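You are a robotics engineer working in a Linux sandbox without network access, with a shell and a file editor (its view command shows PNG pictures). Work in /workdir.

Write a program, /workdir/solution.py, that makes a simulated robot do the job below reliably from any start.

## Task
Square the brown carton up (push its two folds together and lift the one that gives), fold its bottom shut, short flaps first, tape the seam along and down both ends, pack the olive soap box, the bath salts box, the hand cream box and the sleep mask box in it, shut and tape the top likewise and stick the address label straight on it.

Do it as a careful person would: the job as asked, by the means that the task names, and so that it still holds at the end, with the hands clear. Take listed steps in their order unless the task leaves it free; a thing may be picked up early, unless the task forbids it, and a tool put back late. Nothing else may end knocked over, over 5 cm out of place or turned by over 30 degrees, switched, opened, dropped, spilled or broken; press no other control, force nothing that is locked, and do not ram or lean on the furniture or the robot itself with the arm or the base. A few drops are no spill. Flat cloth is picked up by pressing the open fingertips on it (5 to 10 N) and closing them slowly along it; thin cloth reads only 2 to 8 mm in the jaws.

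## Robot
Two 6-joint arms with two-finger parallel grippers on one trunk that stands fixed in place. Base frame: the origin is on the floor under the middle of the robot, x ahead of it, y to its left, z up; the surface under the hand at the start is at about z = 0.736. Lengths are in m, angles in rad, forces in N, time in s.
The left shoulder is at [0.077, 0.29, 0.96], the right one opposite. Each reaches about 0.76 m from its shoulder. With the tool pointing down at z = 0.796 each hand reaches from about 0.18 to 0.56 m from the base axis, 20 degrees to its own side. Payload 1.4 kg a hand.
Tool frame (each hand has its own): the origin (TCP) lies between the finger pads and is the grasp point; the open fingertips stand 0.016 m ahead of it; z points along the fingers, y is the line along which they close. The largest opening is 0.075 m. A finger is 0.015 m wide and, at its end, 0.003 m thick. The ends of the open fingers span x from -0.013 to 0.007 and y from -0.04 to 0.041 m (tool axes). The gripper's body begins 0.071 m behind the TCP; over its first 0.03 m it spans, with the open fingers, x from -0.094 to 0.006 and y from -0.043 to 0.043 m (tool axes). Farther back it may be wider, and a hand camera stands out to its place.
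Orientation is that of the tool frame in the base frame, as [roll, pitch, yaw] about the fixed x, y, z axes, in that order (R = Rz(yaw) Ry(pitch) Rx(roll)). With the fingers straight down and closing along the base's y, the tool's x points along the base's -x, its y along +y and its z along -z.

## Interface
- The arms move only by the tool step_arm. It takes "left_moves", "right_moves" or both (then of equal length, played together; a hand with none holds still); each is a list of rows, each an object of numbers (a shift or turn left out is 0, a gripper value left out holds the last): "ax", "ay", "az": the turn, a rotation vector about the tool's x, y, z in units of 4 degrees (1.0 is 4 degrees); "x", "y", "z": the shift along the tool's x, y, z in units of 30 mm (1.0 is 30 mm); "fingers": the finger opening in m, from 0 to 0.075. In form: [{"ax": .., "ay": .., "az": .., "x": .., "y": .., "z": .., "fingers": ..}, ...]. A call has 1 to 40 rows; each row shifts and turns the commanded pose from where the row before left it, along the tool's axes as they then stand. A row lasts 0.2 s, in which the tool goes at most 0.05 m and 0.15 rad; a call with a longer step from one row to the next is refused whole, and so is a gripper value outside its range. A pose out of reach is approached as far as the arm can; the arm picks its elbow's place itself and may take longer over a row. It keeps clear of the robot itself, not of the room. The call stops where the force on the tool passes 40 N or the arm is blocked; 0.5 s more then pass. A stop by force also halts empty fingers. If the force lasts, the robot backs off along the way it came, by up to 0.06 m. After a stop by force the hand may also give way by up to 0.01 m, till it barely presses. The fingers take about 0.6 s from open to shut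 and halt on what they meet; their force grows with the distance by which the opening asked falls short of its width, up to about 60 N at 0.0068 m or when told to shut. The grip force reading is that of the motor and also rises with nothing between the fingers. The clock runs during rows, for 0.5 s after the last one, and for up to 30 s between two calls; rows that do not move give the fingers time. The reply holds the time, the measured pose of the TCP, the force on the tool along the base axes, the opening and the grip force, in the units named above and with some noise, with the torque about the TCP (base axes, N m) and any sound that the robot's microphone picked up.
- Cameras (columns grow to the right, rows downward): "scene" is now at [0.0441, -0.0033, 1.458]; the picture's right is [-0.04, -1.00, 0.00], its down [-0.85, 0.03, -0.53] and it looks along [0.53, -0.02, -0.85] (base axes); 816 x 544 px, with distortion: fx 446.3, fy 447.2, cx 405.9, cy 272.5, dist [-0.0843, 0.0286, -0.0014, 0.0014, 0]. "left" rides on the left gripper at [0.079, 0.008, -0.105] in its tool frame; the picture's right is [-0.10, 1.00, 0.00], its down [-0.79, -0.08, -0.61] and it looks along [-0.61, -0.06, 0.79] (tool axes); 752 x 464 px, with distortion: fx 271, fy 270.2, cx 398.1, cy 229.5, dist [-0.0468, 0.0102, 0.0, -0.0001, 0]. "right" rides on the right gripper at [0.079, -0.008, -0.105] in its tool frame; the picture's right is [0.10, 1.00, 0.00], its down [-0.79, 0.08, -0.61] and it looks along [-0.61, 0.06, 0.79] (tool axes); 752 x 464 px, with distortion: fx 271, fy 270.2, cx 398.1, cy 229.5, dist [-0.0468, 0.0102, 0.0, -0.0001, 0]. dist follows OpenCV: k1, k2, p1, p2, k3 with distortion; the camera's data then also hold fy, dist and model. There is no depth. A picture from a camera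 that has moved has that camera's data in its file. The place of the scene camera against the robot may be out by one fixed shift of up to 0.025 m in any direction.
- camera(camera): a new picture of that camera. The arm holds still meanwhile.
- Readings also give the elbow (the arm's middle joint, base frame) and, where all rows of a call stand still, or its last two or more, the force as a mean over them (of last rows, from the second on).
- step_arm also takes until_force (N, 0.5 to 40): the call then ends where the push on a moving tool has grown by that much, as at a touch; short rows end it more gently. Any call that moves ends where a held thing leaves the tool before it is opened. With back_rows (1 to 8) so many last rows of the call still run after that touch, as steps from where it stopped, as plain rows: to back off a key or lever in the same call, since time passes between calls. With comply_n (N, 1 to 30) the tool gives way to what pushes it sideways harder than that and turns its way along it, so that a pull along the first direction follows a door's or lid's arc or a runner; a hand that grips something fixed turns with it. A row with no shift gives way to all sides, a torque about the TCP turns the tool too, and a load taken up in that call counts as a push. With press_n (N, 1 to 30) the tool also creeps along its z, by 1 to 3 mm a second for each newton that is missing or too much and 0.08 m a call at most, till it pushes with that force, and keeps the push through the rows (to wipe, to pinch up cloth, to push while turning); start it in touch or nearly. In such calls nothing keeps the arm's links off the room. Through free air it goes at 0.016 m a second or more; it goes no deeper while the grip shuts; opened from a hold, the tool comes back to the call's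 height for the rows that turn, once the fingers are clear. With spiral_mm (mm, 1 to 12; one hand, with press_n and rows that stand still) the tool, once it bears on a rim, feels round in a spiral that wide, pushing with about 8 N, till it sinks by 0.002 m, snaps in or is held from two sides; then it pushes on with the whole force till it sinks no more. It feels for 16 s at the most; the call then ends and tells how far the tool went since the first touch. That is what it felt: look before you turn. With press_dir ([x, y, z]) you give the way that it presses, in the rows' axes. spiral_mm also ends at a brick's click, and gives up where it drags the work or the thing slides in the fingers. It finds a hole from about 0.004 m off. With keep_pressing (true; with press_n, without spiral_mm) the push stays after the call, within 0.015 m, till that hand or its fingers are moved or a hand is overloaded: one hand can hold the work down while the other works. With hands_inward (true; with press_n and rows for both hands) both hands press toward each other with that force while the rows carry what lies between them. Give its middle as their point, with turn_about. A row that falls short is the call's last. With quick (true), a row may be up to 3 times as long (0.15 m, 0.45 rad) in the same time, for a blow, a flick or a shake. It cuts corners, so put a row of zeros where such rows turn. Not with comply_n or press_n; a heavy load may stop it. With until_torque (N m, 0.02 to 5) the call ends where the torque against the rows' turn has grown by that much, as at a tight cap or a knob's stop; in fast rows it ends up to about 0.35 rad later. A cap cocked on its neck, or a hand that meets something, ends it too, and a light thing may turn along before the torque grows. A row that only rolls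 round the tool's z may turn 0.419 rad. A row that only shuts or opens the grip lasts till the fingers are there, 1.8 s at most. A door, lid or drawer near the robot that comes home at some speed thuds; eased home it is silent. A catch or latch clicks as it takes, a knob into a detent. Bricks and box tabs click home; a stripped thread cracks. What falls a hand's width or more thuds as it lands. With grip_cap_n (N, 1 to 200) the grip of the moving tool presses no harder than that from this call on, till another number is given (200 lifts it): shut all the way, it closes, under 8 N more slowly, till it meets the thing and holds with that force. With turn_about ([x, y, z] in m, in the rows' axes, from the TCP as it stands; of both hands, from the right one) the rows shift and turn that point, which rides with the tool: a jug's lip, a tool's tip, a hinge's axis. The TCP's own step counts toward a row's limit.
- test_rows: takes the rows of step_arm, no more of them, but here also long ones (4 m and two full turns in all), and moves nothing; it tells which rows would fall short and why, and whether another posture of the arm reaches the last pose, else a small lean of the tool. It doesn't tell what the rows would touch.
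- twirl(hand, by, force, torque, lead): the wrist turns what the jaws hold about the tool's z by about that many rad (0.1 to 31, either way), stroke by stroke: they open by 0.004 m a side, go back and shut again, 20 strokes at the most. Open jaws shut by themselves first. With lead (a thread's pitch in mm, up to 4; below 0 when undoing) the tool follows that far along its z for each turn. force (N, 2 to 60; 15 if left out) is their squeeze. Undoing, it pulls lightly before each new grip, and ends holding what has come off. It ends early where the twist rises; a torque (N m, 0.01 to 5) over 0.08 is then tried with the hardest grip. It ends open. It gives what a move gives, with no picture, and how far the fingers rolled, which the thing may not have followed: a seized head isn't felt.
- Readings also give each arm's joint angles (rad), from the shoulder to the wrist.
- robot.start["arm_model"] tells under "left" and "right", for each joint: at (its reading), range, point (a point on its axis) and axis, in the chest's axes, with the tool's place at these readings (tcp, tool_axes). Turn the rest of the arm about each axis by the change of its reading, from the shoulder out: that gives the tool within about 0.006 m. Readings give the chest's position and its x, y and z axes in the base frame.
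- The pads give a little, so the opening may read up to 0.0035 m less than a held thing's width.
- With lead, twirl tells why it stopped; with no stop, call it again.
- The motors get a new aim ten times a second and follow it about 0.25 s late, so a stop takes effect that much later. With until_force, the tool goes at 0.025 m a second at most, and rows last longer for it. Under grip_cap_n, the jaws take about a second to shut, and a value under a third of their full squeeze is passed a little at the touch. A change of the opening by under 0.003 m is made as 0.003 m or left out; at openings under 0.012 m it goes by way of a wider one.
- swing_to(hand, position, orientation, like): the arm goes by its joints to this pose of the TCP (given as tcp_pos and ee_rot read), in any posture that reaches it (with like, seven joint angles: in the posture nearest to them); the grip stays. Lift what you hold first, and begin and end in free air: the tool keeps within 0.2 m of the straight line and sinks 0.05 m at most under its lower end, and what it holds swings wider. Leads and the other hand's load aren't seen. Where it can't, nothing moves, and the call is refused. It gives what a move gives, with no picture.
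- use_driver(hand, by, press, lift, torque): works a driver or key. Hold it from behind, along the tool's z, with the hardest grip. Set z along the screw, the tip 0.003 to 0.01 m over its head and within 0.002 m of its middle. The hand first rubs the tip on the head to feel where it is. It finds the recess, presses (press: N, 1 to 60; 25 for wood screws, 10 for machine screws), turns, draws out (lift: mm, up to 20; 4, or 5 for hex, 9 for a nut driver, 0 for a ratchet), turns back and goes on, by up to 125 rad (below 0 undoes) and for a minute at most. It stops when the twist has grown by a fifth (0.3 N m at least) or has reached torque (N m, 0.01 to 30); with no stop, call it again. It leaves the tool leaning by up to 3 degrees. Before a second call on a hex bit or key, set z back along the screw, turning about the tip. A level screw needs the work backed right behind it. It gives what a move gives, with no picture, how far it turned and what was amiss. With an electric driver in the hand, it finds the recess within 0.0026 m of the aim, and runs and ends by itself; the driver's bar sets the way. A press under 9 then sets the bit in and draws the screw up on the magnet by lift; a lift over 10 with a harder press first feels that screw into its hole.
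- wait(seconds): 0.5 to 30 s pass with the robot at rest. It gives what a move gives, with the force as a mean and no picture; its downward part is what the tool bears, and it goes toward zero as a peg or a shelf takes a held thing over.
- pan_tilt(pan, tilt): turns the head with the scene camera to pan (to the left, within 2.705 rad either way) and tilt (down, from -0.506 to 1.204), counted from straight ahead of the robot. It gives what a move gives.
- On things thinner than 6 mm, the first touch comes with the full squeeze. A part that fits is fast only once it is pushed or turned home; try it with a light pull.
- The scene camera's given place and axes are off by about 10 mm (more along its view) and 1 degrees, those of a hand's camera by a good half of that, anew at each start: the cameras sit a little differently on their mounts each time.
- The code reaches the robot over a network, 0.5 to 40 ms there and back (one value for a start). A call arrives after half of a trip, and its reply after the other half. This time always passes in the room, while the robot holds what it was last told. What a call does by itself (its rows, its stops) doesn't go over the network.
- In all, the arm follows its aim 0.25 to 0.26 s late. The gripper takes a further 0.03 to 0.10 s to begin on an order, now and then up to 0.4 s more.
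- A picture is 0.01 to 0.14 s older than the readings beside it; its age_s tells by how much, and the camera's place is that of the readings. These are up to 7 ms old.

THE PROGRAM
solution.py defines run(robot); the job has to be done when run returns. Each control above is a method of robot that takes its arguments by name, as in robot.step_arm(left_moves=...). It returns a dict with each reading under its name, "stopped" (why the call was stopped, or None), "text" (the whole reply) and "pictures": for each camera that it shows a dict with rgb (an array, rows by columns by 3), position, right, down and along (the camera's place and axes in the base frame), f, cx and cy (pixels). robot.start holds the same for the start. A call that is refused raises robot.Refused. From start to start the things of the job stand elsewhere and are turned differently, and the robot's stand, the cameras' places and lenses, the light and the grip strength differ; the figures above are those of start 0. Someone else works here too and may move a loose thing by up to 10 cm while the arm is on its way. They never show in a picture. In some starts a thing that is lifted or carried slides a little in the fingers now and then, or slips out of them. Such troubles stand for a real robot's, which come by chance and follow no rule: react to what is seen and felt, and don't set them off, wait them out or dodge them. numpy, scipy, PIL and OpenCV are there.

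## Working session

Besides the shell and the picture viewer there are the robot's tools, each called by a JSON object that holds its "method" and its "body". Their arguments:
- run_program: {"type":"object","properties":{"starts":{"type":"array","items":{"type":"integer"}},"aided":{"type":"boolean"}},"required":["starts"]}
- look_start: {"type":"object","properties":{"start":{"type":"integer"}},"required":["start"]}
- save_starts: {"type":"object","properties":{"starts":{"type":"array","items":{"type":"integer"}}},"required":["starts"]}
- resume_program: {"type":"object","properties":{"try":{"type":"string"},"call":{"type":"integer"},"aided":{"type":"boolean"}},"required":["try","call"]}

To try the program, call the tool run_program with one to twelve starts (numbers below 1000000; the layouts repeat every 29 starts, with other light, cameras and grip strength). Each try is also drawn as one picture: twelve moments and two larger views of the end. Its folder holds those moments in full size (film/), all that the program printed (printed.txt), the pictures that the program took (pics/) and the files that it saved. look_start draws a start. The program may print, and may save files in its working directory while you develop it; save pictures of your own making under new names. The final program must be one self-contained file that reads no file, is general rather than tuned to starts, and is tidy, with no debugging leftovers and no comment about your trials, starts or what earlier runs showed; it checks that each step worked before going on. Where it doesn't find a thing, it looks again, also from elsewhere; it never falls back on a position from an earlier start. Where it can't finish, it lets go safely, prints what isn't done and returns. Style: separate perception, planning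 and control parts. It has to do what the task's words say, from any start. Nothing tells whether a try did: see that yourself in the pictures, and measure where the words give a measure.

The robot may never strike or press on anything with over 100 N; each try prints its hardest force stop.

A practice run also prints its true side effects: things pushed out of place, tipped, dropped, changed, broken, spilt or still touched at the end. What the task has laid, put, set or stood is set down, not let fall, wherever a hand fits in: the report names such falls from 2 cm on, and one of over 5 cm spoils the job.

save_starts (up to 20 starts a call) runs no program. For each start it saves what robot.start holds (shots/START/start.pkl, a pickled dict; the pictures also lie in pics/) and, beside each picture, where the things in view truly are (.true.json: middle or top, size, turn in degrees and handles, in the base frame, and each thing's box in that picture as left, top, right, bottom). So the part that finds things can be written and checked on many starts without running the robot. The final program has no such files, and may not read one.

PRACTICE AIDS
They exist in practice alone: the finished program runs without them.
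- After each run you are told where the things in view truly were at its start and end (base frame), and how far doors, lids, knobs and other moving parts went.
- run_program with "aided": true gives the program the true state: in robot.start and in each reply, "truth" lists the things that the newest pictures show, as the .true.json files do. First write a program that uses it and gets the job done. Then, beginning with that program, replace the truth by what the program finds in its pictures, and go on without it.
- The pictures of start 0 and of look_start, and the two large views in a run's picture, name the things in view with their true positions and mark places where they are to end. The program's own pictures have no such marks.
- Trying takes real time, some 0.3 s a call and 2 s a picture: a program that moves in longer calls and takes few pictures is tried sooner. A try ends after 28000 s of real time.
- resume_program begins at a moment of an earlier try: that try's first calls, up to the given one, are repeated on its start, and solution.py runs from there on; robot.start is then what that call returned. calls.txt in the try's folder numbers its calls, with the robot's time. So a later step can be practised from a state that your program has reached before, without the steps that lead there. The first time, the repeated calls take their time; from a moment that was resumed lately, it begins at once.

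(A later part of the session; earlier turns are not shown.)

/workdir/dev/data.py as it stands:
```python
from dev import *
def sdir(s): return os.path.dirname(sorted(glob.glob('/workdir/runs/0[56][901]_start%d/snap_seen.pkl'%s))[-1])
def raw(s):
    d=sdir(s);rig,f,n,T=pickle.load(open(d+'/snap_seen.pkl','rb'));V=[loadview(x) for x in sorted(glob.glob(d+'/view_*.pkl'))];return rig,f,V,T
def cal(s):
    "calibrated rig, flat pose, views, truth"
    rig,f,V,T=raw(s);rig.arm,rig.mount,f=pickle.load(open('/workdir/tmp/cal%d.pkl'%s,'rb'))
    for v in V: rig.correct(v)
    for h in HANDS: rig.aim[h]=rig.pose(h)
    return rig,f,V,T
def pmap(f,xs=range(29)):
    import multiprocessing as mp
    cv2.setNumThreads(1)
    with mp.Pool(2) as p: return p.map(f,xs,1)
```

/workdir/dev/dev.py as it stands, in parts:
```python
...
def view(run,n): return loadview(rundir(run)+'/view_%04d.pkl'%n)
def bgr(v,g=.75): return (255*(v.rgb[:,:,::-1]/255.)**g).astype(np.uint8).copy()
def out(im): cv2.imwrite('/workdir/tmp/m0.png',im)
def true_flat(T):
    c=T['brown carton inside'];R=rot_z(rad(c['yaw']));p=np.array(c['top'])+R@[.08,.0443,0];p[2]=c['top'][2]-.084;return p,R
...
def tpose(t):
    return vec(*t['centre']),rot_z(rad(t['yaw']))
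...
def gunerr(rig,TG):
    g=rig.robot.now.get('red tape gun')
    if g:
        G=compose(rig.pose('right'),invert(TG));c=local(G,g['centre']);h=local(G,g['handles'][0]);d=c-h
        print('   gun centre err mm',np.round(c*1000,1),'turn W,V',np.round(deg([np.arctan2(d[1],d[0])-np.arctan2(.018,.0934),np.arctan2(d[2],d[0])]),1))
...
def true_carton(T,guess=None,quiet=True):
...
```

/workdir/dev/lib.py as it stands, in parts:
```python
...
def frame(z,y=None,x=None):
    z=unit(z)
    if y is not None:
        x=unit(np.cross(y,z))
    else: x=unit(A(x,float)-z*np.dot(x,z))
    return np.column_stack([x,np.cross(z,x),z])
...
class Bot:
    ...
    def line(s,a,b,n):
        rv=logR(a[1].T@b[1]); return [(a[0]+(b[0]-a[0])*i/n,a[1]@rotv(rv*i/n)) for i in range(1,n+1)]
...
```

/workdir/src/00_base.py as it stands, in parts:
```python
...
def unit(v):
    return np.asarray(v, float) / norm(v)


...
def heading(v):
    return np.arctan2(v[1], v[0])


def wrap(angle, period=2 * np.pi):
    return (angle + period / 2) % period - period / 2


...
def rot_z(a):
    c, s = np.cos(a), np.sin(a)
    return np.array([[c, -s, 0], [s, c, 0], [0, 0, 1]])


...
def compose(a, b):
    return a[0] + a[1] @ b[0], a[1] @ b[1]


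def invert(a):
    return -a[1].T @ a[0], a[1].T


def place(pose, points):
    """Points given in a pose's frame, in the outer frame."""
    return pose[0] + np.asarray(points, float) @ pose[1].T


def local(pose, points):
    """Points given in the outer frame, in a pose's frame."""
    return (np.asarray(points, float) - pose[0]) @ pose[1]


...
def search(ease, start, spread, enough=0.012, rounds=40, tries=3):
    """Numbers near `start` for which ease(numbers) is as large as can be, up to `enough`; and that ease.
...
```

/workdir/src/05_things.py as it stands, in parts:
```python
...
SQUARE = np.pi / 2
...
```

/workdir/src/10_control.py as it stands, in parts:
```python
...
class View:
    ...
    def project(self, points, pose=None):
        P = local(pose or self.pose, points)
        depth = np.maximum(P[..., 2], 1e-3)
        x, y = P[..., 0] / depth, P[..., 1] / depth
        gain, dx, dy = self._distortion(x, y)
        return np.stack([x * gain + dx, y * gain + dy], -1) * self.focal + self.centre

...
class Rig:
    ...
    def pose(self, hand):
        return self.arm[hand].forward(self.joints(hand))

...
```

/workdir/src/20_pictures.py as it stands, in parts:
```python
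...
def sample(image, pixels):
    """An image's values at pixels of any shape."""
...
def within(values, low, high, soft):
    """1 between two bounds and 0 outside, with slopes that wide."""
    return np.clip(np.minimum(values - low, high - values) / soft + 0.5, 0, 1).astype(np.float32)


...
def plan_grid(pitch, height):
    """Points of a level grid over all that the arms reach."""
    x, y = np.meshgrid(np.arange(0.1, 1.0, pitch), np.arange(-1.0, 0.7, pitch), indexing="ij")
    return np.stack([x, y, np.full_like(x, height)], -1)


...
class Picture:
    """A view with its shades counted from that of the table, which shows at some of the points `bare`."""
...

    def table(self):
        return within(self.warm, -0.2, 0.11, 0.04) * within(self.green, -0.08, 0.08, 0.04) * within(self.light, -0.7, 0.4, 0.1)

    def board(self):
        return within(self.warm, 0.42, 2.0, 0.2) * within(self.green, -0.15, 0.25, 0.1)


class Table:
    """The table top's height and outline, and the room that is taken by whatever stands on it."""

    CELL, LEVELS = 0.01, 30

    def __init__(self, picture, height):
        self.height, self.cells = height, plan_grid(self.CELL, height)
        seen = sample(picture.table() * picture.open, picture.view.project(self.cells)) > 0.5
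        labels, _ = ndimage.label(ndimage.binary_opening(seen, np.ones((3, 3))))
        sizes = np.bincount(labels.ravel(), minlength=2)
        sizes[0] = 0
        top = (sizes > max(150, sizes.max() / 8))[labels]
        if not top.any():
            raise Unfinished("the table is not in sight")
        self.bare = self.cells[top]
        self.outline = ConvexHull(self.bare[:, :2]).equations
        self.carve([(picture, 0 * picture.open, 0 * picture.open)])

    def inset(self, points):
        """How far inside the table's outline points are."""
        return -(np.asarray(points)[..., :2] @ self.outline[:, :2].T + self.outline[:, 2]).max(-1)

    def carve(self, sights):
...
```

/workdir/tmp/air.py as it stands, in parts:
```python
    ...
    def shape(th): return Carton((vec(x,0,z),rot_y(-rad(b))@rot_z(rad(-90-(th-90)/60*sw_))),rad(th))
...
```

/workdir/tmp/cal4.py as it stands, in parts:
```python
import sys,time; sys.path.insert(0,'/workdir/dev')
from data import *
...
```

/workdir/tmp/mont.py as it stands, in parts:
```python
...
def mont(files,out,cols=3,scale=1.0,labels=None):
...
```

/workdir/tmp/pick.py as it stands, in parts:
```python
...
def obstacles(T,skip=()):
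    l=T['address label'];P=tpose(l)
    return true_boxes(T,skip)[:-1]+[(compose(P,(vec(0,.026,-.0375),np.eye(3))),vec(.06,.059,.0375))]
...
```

```bash
cd /workdir && cat >> dev/data.py <<'E'
CORN=np.array(list(itertools.product((-1,1),repeat=3)),float)
def pics(s):
    rig,f,V,T=cal(s);p=Picture(V[-1],plan_grid(.01,.736)[25:55,50:130].reshape(-1,3));tb=Table(p,f[0][2])
    return rig,f,[Picture(v,tb.bare) for v in V],T,tb
def gauge(f,T):
    "maps true poses into the calibrated frame"
    c=true_carton(T);return compose(f,invert((vec(*c.pose[0][:2],true_flat(T)[0][2]),rot_z(heading(c.pose[1][:,0])))))
E
cat > tmp/col.py <<'E'
import sys,time; sys.path.insert(0,'/workdir/dev')
from data import *
N=['olive soap box','bath salts box','hand cream box','sleep mask box','twine spool','address label','label feeder']
def one(s):
    rig,f,P,T,tb=pics(s);G=gauge(f,T);o={};rng=np.random.default_rng(s)
    for p in P:
        v=p.view
        def add(n,pts):
            px=v.project(pts);ok=sample(p.open,px)>.99
            if unit(pts.mean(0)-v.pose[0])[2]<-.6: o.setdefault((n,v.name=='scene'),[]).append(np.c_[sample(p.light,px),sample(p.warm,px),sample(p.green,px)][ok])
        u=np.c_[rng.uniform(-.8,.8,(40,2)),np.ones(40)]
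        for n in N: add(n,place(compose(G,tpose(T[n])),(u*[.7,.7,1] if 'spool' in n else np.c_[np.sign(u[:,0])*.82,u[:,1:]] if 'feeder' in n else u)*T[n]['size']/2))
        g=compose(G,tpose(T['red tape gun']));add('handle',place(g,u*(.06,.008,.015)+(-.093,-.018,0)));a=u[:,0]*4;add('roll',place(g,np.c_[.04+.045*np.cos(a),.01+.045*np.sin(a),.024*u[:,2]]))
        add('carton',place(f,u*(.19,.13,.01)));add('table',tb.bare[rng.choice(len(tb.bare),40)])
    return {k:np.vstack(v) for k,v in o.items()}
R=pmap(one);D={k:np.vstack([r[k] for r in R if k in r]) for k in R[0]};pickle.dump(D,open('/workdir/tmp/cols.pkl','wb'))
COL=dict(zip(N+['handle','roll','carton','table'],[(0,160,0),(200,0,160),(0,200,220),(255,0,0),(120,120,120),(200,200,255),(0,0,0),(0,0,255),(0,120,255),(40,80,120),(255,200,0)]))
ims=[]
for sc in (True,False):
  for ax,k0 in ((2,300),(0,130)):
    im=np.full((450,750,3),255,np.uint8)
    for g in np.arange(-1,2.6,.5): cv2.line(im,(int(220+g*200),0),(int(220+g*200),450),(220,)*3);cv2.putText(im,'%g'%g,(int(220+g*200),445),0,.4,0)
    for g in np.arange(-2,2,.2 if ax==2 else .5): cv2.line(im,(0,int(200-g*k0)),(750,int(200-g*k0)),(220,)*3);cv2.putText(im,'%.1f'%g,(0,int(200-g*k0)),0,.4,0)
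    for n,c in COL.items():
        for d in D[n,sc][::max(1,len(D[n,sc])//1500)]: cv2.circle(im,(int(220+d[1]*200),int(200-d[ax]*k0)),1,c,-1)
    ims.append(im)
mont(ims,'/workdir/tmp/m0.png',2,1,['scene green/warm','light/warm','hand','hand'])
E
time python3 tmp/col.py
```

```text
real	0m6.267s
user	0m10.422s
sys	0m1.199s
```

View /workdir/tmp/m0.png

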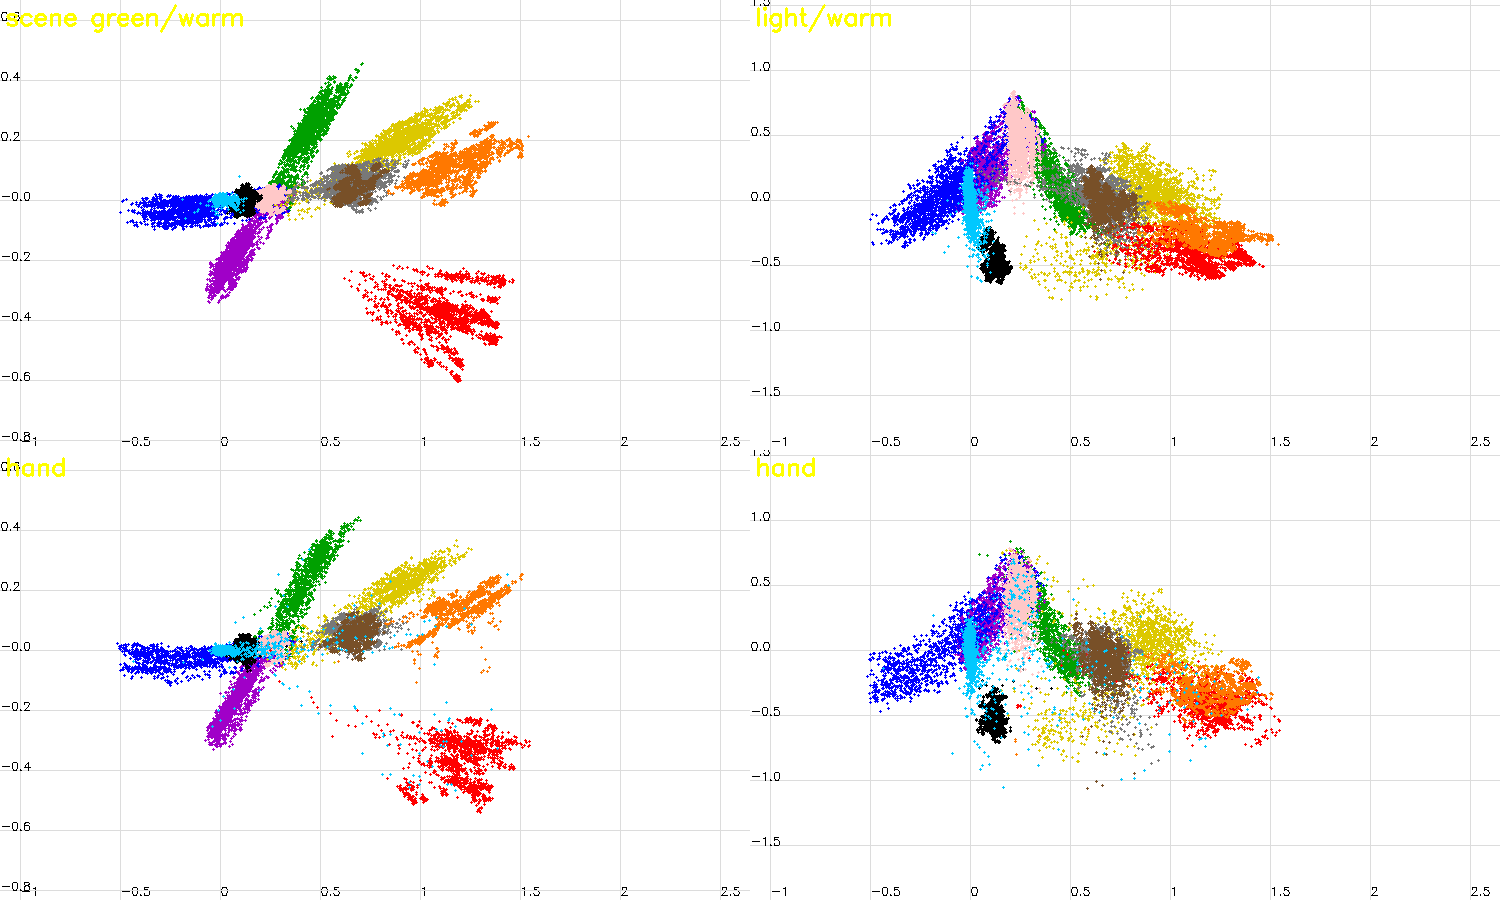

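```bash
cd /workdir && cat > tmp/g.py <<'E'
import sys,time; sys.path.insert(0,'/workdir/dev')
from data import *
ims=[]
for s in (3,14,21):
    rig,f,P,T,tb=pics(s);g=compose(gauge(f,T),tpose(T['red tape gun']));print(T['red tape gun'])
    for p in P[-4:-1]:
        c=p.view.project(g[0]);im=cv2.getRectSubPix(bgr(p.view),(340,220),tuple(c));ims.append(cv2.resize(im[::-1,::-1],None,fx=1.5,fy=1.5,interpolation=cv2.INTER_CUBIC))
mont(ims,'/workdir/tmp/m0.png',3)
print([ (raw(s)[3]['red tape gun']['tilt'],raw(s)[3]['red tape gun']['yaw']) for s in range(29)])
E
python3 tmp/g.py
```

```text
{'name': 'red tape gun', 'centre': [0.433, -0.627, 0.764], 'size': [0.307, 0.125, 0.058], 'yaw': 5.0, 'tilt': 0, 'foot_top_z': [0.735, 0.793], 'handles': [[0.342, -0.653, 0.764]]}
{'name': 'red tape gun', 'centre': [0.476, -0.514, 0.77], 'size': [0.307, 0.125, 0.058], 'yaw': 8.0, 'tilt': 0, 'foot_top_z': [0.741, 0.799], 'handles': [[0.386, -0.545, 0.77]]}
{'name': 'red tape gun', 'centre': [0.605, -0.392, 0.761], 'size': [0.307, 0.125, 0.058], 'yaw': 26.0, 'tilt': 0, 'foot_top_z': [0.732, 0.79], 'handles': [[0.529, -0.449, 0.761]]}
[(0, 14.0), (0, 27.0), (0, 23.0), (0, 5.0), (0, 7.0), (0, -4.0), (0, 10.0), (0, 28.0), (0, -8.0), (0, -19.0), (0, 3.0), (0, 26.0), (0, -17.0), (0, -1.0), (0, 8.0), (0, -1.0), (0, -9.0), (0, 3.0), (0, 2.0), (0, -1.0), (0, 3.0), (0, 26.0), (0, 2.0), (0, -3.0), (0, 5.0), (0, -9.0), (0, -12.0), (0, 0.0), (0, 17.0)]
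```

View /workdir/tmp/m0.png

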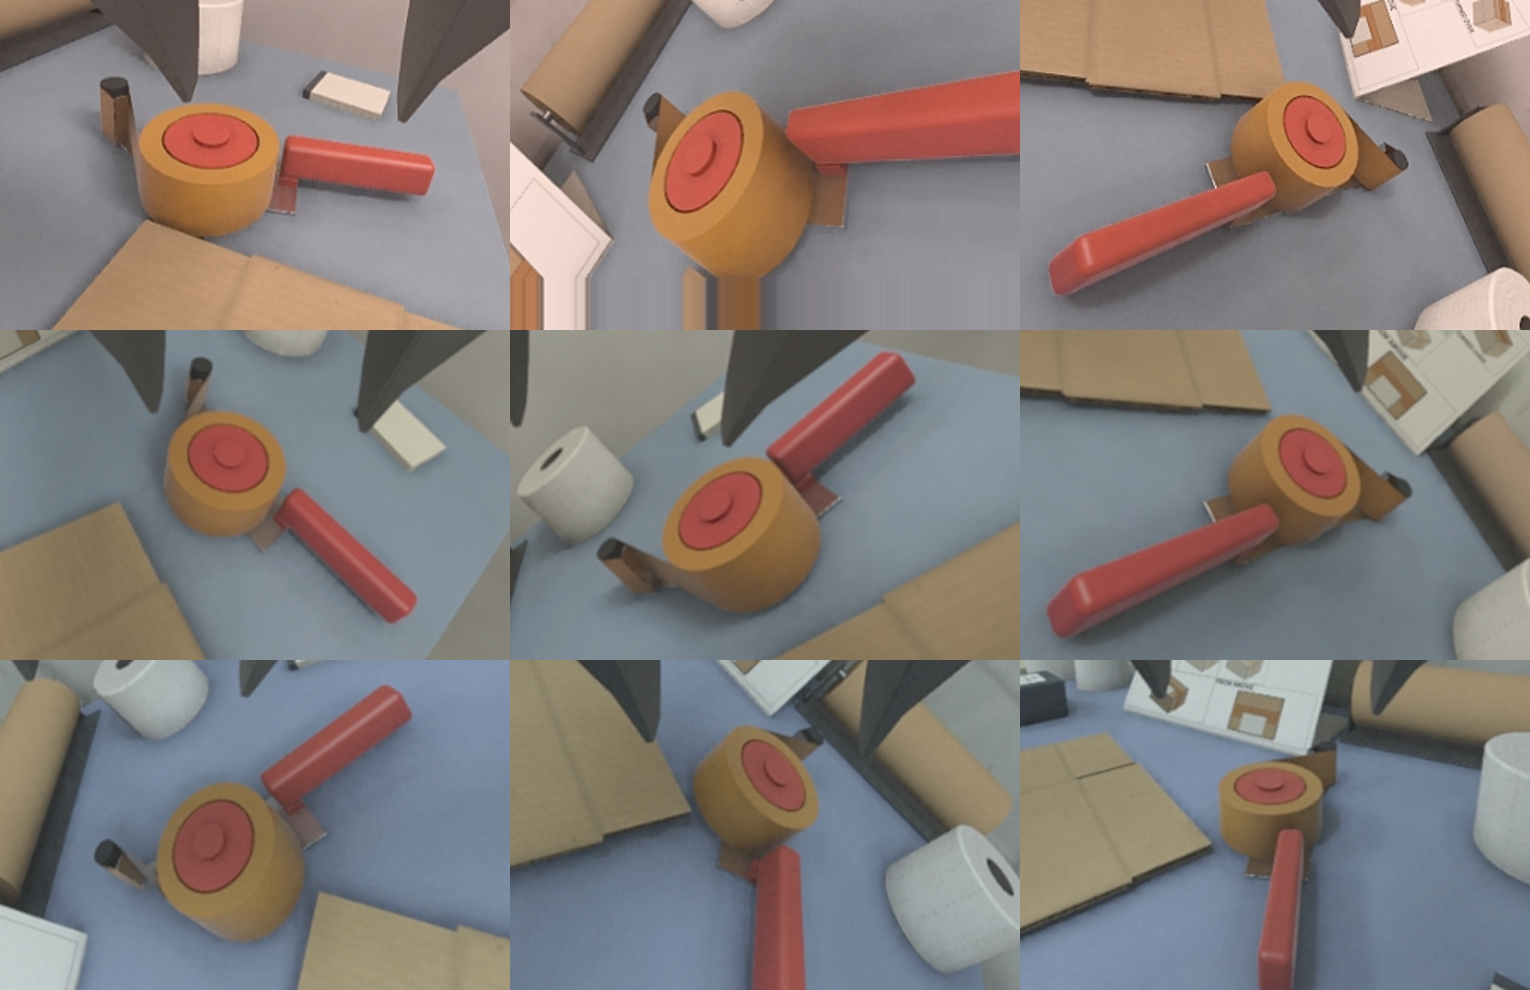

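```bash
cd /workdir && python3 - <<'E'
s=open('src/05_things.py').read()
s+='''

CORNERS = np.array(list(itertools.product((-1.0, 1.0), repeat=3)))
GOODS = ("olive soap box", "bath salts box", "hand cream box", "sleep mask box")
LABEL_HALF = vec(0.057, 0.038, 0.0)           # x along the label, from its free end to its feeder
FEEDER = (vec(0.026, 0.0, -0.0375), np.eye(3)), vec(0.059, 0.06, 0.0375)


def corners(box):
    return place(box[0], CORNERS * box[1])


def within_frame(pose, boxes):
    """Boxes given in a pose's frame, in the outer frame."""
    return [(compose(pose, own), half) for own, half in boxes]


def drum(x, y, radius, *heights):
    angles = np.linspace(0, 2 * np.pi, 16, endpoint=False)
    return np.array([(x + radius * np.cos(a), y + radius * np.sin(a), z) for z in heights for a in angles])


# The tape gun: x from its handle to its roller, z along the roll's axis and up when it lies on its plate.
GUN_HEIGHT, GUN_WEIGHT = 0.029, 4.3
ROLL, ROLLER, GUN_CENTRE = vec(0.04, 0.01, 0.0), vec(0.141, -0.05, 0.0), vec(0.026, 0.0, -0.01)
HANDLE = (vec(-0.09, -0.018, 0.0), np.eye(3)), vec(0.063, 0.011, 0.015)
GUN_BOXES = [HANDLE, ((ROLL, np.eye(3)), vec(0.048, 0.048, 0.029)), ((vec(0.115, -0.035, 0.0), rot_z(-0.5)), vec(0.042, 0.018, 0.029))]
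GUN_BALLS = np.array([(x, -0.018, 0.0, 0.018) for x in (-0.14, -0.115, -0.09, -0.04)]
                     + [(0.04 + 0.028 * np.cos(a), 0.01 + 0.028 * np.sin(a), 0.0, 0.029) for a in np.arange(6) * np.pi / 3]
                     + [(x, y, z, 0.015) for x, y in ((0.141, -0.05), (0.11, -0.033)) for z in (-0.014, 0.014)])
GUN_PARTS = [corners(HANDLE), drum(0.04, 0.01, 0.0527, -0.024, 0.024), drum(0.04, 0.01, 0.036, 0.024)]
'''
open('src/05_things.py','w').write(s)
s=open('src/20_pictures.py').read()
a=s.index('    def table(self):');b=s.index('class Table:')
s=s[:a]+'''    def table(self):
        return within(self.warm + 0.08 * self.light, -0.075, 0.07, 0.04) * within(self.green, -0.055, 0.055, 0.04) * within(self.light, -0.7, 0.33, 0.1)

    def board(self):
        return within(self.warm, 0.42, 2.0, 0.2) * within(self.green, -0.15, 0.25, 0.1)

    def white(self):
        return within(self.warm, 0.1, 0.4, 0.05) * within(self.green, -0.09, 0.09, 0.04) * within(self.light, 0.1, 3.0, 0.2)

    def dark(self):
        return within(self.warm, 0.05, 0.25, 0.04) * within(self.green, -0.09, 0.09, 0.04) * within(self.light, -3.0, -0.3, 0.15)

    def red(self):
        return within(self.warm, 0.5, 4.0, 0.2) * within(self.green, -2.0, -0.15, 0.1)

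    def orange(self):
        return within(self.warm, 0.88, 4.0, 0.15) * within(self.green, -0.15, 2.0, 0.1)

    def print_of(self, name):
        """1 where the main colour of one of the goods shows."""
        warm, green = self.warm, self.green
        margins = ((green - 0.12, green - 0.33 * warm - 0.02),
                   (-0.11 - green, 0.3 - warm, -green + 0.5 * warm - 0.05),
                   (warm - 0.65, green - 0.14, green - 0.17 * warm, 0.33 * warm - green, self.light + 0.35),
                   (-0.1 - warm, green - 0.5 * warm + 0.03))[GOODS.index(name)]
        return within(np.min(margins, 0), 0.0, 9.0, 0.03)


'''+s[b:]
open('src/20_pictures.py','w').write(s)
E
cat > src/35_outlines.py <<'E'


# ======================================================================================
# Perception: the goods, the tape gun and the label, by their outlines
# ======================================================================================

def covered(view, image, parts):
    """The sum of an image over the outline of some convex parts, given by their corners."""
    outlines = [np.clip(view.project(part), -500, 1500) for part in parts]
    pixels = np.vstack(outlines)
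    (x0, y0), (x1, y1) = np.maximum(pixels.min(0), 0).astype(int), np.maximum(pixels.max(0) + 2, 0).astype(int)
    window = image[y0:y1, x0:x1]
    mask = np.zeros(window.shape, np.uint8)
    for outline in outlines if mask.size else ():
        cv2.fillConvexPoly(mask, cv2.convexHull(np.int32(8 * (outline - (x0, y0)) + 0.5)), 1, shift=3)
    return float(np.vdot(window, mask))


def facing(pictures, point, count):
    """The pictures that show a point best."""
    def worth(picture):
        view = picture.view
        around = point + 0.03 * CORNERS
        return sample(picture.open, view.project(around)).mean() ** 2 * view.focal[0] / max(norm(point - view.pose[0]), 0.25)

    return sorted((picture for picture in pictures if worth(picture) > 0), key=worth, reverse=True)[:count]


def fit_outline(shape, sights, starts, spread, prior=0.01):
    """The numbers at which the parts shape(numbers) cover the most evidence, and the mean evidence under them.

    A sight is a picture, its evidence from -1 to 1, and the indices of the parts that this is about."""
    def sums(x, images):
        parts = shape(x)
        return vec(*(covered(picture.view, image, [parts[k] for k in which]) for (picture, _, which), image in zip(sights, images)))

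    evidence, shown = [picture.open * image for picture, image, _ in sights], [picture.open for picture, _, _ in sights]
    areas = sums(starts[0], shown) + 200
    weights = 1 / np.sqrt(areas) / np.sqrt(areas).sum()

    def cover(x):
        return 0.001 / prior * weights @ sums(x, evidence)

    x, _ = max((search(cover, start, spread, np.inf, 15 + 4 * len(start), 1) for start in starts), key=lambda found: found[1])
    return x, weights @ sums(x, evidence) / (weights @ (sums(x, shown) + 50))


def plan_view(pictures, mask, grid):
    """The mean of a mask over the pictures that show each point of a grid."""
    total, count = np.zeros((2,) + grid.shape[:-1], np.float32)
    for picture in pictures:
        pixels = picture.view.project(grid)
        total += sample(mask(picture) * picture.open, pixels)
        count += sample(picture.open, pixels)
    return total / (count + 0.15 * len(pictures))


def peak(grid, scores):
    return grid[np.unravel_index(scores.argmax(), scores.shape)]


def find_goods(name, pictures, table, half=None):
    """One of the boxes as it lies on the table: pose, with x along its length, and half sizes; or None."""
    grid = plan_grid(0.005, table.height + 0.025)
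    votes = plan_view(pictures, lambda picture: picture.print_of(name), grid) * (table.inset(grid) > -0.02)
    near_gun = cv2.dilate(plan_view(pictures, Picture.red, grid), np.ones((19, 19)))
    middle = peak(grid, cv2.GaussianBlur(votes - near_gun, (0, 0), 3.5))
    sights = []
    for picture in facing(pictures, middle, 6):
        others = sum(picture.print_of(other) for other in GOODS if other != name)
        sights.append((picture, 1.1 * picture.print_of(name) + 0.5 * picture.white() - 0.7 * picture.table() - 0.5 * others - 0.1, [0]))
    if not sights:
        return None

    def box(x):
        return (vec(x[0], x[1], table.height + x[5]), rot_z(x[2])), np.abs(x[3:])

    halves = [vec(0.038, 0.023, 0.016)] if half is None else [half, half[[0, 2, 1]]]
    x, quality = fit_outline(lambda x: [corners(box(x))], sights, [(*middle[:2], yaw, *one) for one in halves for yaw in rad([0, 60, 120])],
                             (0.012, 0.012, 0.5, *[0.005 if half is None else 0.0005] * 3))
    if x[4] > x[3]:
        x[2:5] = x[2] + SQUARE, x[4], x[3]
    return box(x) if quality > 0.3 else None


def gun_sights(pictures, pose):
    """The evidence for the tape gun near a pose: for its handle with its roll, and for its handle with its hub."""
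    sights = []
    for picture in facing(pictures, pose[0], 4):
        red, orange, table = picture.red(), picture.orange(), picture.table()
        hub = local(pose, picture.view.pose[0])[2] > 0.04
        sights += [(picture, 1.4 * np.maximum(red, orange) - 0.6 * table - 0.4, [0, 1]), (picture, 1.7 * red - 0.3 * table - 0.7, [0, 2][:1 + hub])]
    return sights


def find_gun(pictures, table):
    """The pose of the tape gun as it lies on the table, or None."""
    grid = plan_grid(0.005, table.height + 2 * GUN_HEIGHT)
    red, orange = (plan_view(pictures, mask, grid) * (table.inset(grid) > -0.1) for mask in (Picture.red, Picture.orange))
    hub = peak(grid, cv2.GaussianBlur(red, (0, 0), 4) * cv2.GaussianBlur(orange, (0, 0), 9))
    yaw = max(rad(np.arange(0, 360, 4)), key=lambda yaw: sample(red, (place(
        (hub, rot_z(yaw)), HANDLE[0][0] - ROLL + np.outer(np.linspace(-0.06, 0.06, 20), X)) - grid[0, 0])[:, 1::-1] / 0.005).sum())

    def pose(x):
        return vec(x[0], x[1], table.height + GUN_HEIGHT) - rot_z(x[2]) @ ROLL, rot_z(x[2])

    sights = gun_sights(pictures, pose((*hub[:2], yaw)))
    if not sights:
        return None
    x, quality = fit_outline(lambda x: [place(pose(x), part) for part in GUN_PARTS], sights, [(*hub[:2], yaw)], (0.01, 0.01, 0.1), 0.002)
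    return pose(x) if quality > 0.45 else None


def find_rectangle(grid, inside, around, half):
    """The pose in a level grid of the rectangle that best holds one mask and is ringed by another, and how well, up to 2."""
    pitch = grid[1, 0, 0] - grid[0, 0, 0]
    steps = np.arange(-int(norm(half) / pitch) - 6, int(norm(half) / pitch) + 7) * pitch
    offsets = np.stack(np.meshgrid(steps, steps, [0.0], indexing="ij"), -1)[:, :, 0]
    found = []
    for yaw in rad(np.arange(-90, 90, 3)):
        beyond = (np.abs(offsets @ rot_z(yaw)) - half)[..., :2].max(-1)
        scores = sum(cv2.filter2D(np.float32(mask), -1, np.float32(kernel / kernel.sum()))
                     for mask, kernel in ((inside, beyond < 0), (around, (beyond > 0) & (beyond < 0.022))))
        found.append(((peak(grid, scores), rot_z(yaw)), scores.max()))
    return max(found, key=lambda one: one[1])


def fit_label(pictures, guess, spread):
    """The label's pose near a guess, level, with the spread of its x, y, z and turn; or None."""
    def pose(x):
        return guess[0] + x[:3], guess[1] @ rot_z(x[3])

    sights = [(picture, 2 * cv2.morphologyEx(picture.white(), cv2.MORPH_CLOSE, np.ones((7, 7))) - 1, [0])
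              for picture in facing(pictures, guess[0], 6)]
    if not sights:
        return None
    x, quality = fit_outline(lambda x: [corners((pose(x), LABEL_HALF))], sights, [np.zeros(4)], spread, 0.002)
    return pose(x) if quality > 0.4 else None


def find_label(pictures, table):
    """The label's pose on its feeder, or None."""
    grid = plan_grid(0.005, table.height + 2 * FEEDER[1][2])
    white, dark = (plan_view(pictures, mask, grid) * (table.inset(grid) > 0) for mask in (Picture.white, Picture.dark))
    return fit_label(pictures, find_rectangle(grid, white - dark / 2, dark - white, LABEL_HALF)[0], (0.01, 0.01, 0.002, 0.15))
E
cat > tmp/stat.py <<'E'
import sys,time; sys.path.insert(0,'/workdir/dev')
from data import *
_f=sol.fit_outline;Q=[]
def f(*a,**k):
    r=_f(*a,**k);Q.append(r[1]);return r
sol.fit_outline=f
def one(s):
    rig,f,P,T,tb=pics(s);G=gauge(f,T);t0=time.process_time();E=[];o='%2d'%s
    if len(sys.argv)>1: P=P[-1:]
    def err(p,n,per,off=0):
        t=compose(G,tpose(T[n]));return np.r_[(p[0]-t[0])[:2]*1000,deg(wrap(heading(p[1][:,0])-heading(t[1][:,0])-off,per))]
    for n in GOODS:
        b=find_goods(n,P,tb,vec(*T[n]['size'])/2 if len(sys.argv)>1 else None);E.append(np.r_[err(b[0],n,np.pi),(2*b[1]-T[n]['size'])*1000,Q[-1]] if b else np.r_[[99]*6,Q[-1]])
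    g=find_gun(P,tb);E.append(np.r_[err(g,'red tape gun',2*np.pi) if g else [99]*3,0,0,0,Q[-1]])
    g=find_label(P,tb);E.append(np.r_[err(g,'address label',2*np.pi,SQUARE) if g else [99]*3,0,0,1000*(g[0][2]-compose(G,tpose(T['address label']))[0][2]) if g else 0,Q[-1]])
    return np.array(E),time.process_time()-t0
R=pmap(one);E=np.array([r[0] for r in R]);np.set_printoptions(precision=2);print('cpu',np.mean([r[1] for r in R]))
for k in range(6): print(k,'med',np.median(E[:,k],0),'maxabs',np.abs(E[:,k,:6]).max(0),'minq %.2f'%E[:,k,6].min(),'bad',[s for s in range(29) if np.abs(E[s,k,:6]).max()>8])
E
time python3 tmp/stat.py;python3 tmp/stat.py 1
```

```text
cpu 3.9489695314137934
0 med [ 0.51  0.67 -0.04 -0.99 -2.04  2.03  0.72] maxabs [2.52 2.5  1.87 3.83 5.88 5.53] minq 0.60 bad []
1 med [ 0.46  0.95  0.07 -1.49 -2.85  2.33  0.71] maxabs [4.58 3.17 3.18 4.82 5.35 4.86] minq 0.53 bad []
2 med [-0.17  0.9   0.45 -1.66 -6.19  0.33  0.59] maxabs [99. 99. 99. 99. 99. 99.] minq 0.21 bad [1, 8, 15, 17, 18, 19, 21, 25, 28]
3 med [ 0.79  0.57 -0.11 -0.06 -1.84  0.63  0.53] maxabs [99. 99. 99. 99. 99. 99.] minq 0.26 bad [28]
4 med [ 0.59 -0.66 -0.2   0.    0.    0.    0.83] maxabs [4.54 4.23 0.87 0.   0.   0.  ] minq 0.73 bad []
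5 med [-0.97  0.16 -0.24  0.    0.    0.78  0.91] maxabs [8.97 2.4  1.75 0.   0.   3.49] minq 0.77 bad [5]
cpu 1.4463569466206896
0 med [ 1.47 -0.05 -0.03 -0.4  -0.57 -0.14  0.72] maxabs [ 6.13  2.86  1.86  1.36 18.52 19.05] minq 0.55 bad [1, 10]
1 med [ 1.15 -0.23  0.1  -0.59 -0.89 -0.36  0.74] maxabs [3.54 2.37 1.82 1.45 6.02 5.28] minq 0.67 bad []
2 med [-0.3  -0.29  0.38 -0.41 -4.7   3.62  0.56] maxabs [540.66 855.84  99.    99.    99.    99.  ] minq -0.03 bad [6, 12, 17, 18, 26]
3 med [ 1.1  -0.61  0.44 -0.01 -0.99  0.17  0.57] maxabs [99. 99. 99. 99. 99. 99.] minq 0.26 bad [24]
4 med [ 0.84 -0.38 -0.89  0.    0.    0.    0.81] maxabs [3.41 1.59 1.87 0.   0.   0.  ] minq 0.69 bad []
5 med [ 1.44 -0.14 -0.12  0.    0.   -2.    0.94] maxabs [6.   2.48 0.91 0.   0.   6.87] minq 0.90 bad []
real	1m5.065s
user	2m3.837s
sys	0m1.023s
```

```bash
cd /workdir && cat > tmp/g.py <<'E'
import sys,time; sys.path.insert(0,'/workdir/dev')
from data import *
ims=[]
for s,k in ((1,2),(17,2),(18,2),(6,2),(28,3),(24,3)):
    rig,f,P,T,tb=pics(s);n=GOODS[k];g=compose(gauge(f,T),tpose(T[n]))
    for p in facing(P,g[0],2)+[P[-1]]:
        c=p.view.project(g[0]);m=np.uint8(255*np.dstack([p.table(),p.print_of(n),p.white()]))
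        for a in (bgr(p.view),m): ims.append(cv2.resize(cv2.getRectSubPix(a,(120,84),tuple(c)),None,fx=2,fy=2,interpolation=cv2.INTER_CUBIC))
    px=p.view.project(place(g,[(.03,y,.015) for y in (-.014,-.007,0,.007,.014)]));print(s,np.round([sample(a,px) for a in(p.light,p.warm,p.green)],2).T.astype(str).tolist())
mont(ims,'/workdir/tmp/m0.png',6)
E
python3 tmp/g.py | tr -d "'"
```

```text
1 [[-0.13, 0.1, -0.02], [-0.34, 0.79, 0.14], [0.1, 1.01, 0.25], [0.07, 1.09, 0.28], [0.18, 1.0, 0.26]]
17 [[-0.47, 0.38, -0.03], [-0.05, 0.68, 0.09], [0.02, 0.86, 0.15], [0.14, 0.84, 0.17], [0.23, 0.7, 0.13]]
18 [[-0.63, 0.34, -0.05], [-0.23, 0.84, 0.11], [-0.15, 1.0, 0.16], [-0.02, 0.99, 0.17], [0.07, 1.0, 0.18]]
6 [[-0.34, 0.7, 0.11], [0.12, 0.76, 0.15], [0.09, 0.98, 0.23], [0.3, 0.86, 0.19], [0.18, 0.54, 0.1]]
28 [[0.6, 0.28, -0.0], [0.38, 0.16, -0.02], [-0.1, -0.17, -0.04], [0.12, -0.12, -0.03], [-0.04, -0.21, -0.05]]
24 [[0.48, 0.28, 0.02], [-0.22, -0.19, -0.01], [0.02, -0.05, -0.01], [-0.17, -0.2, -0.01], [-0.22, -0.26, 0.01]]
```

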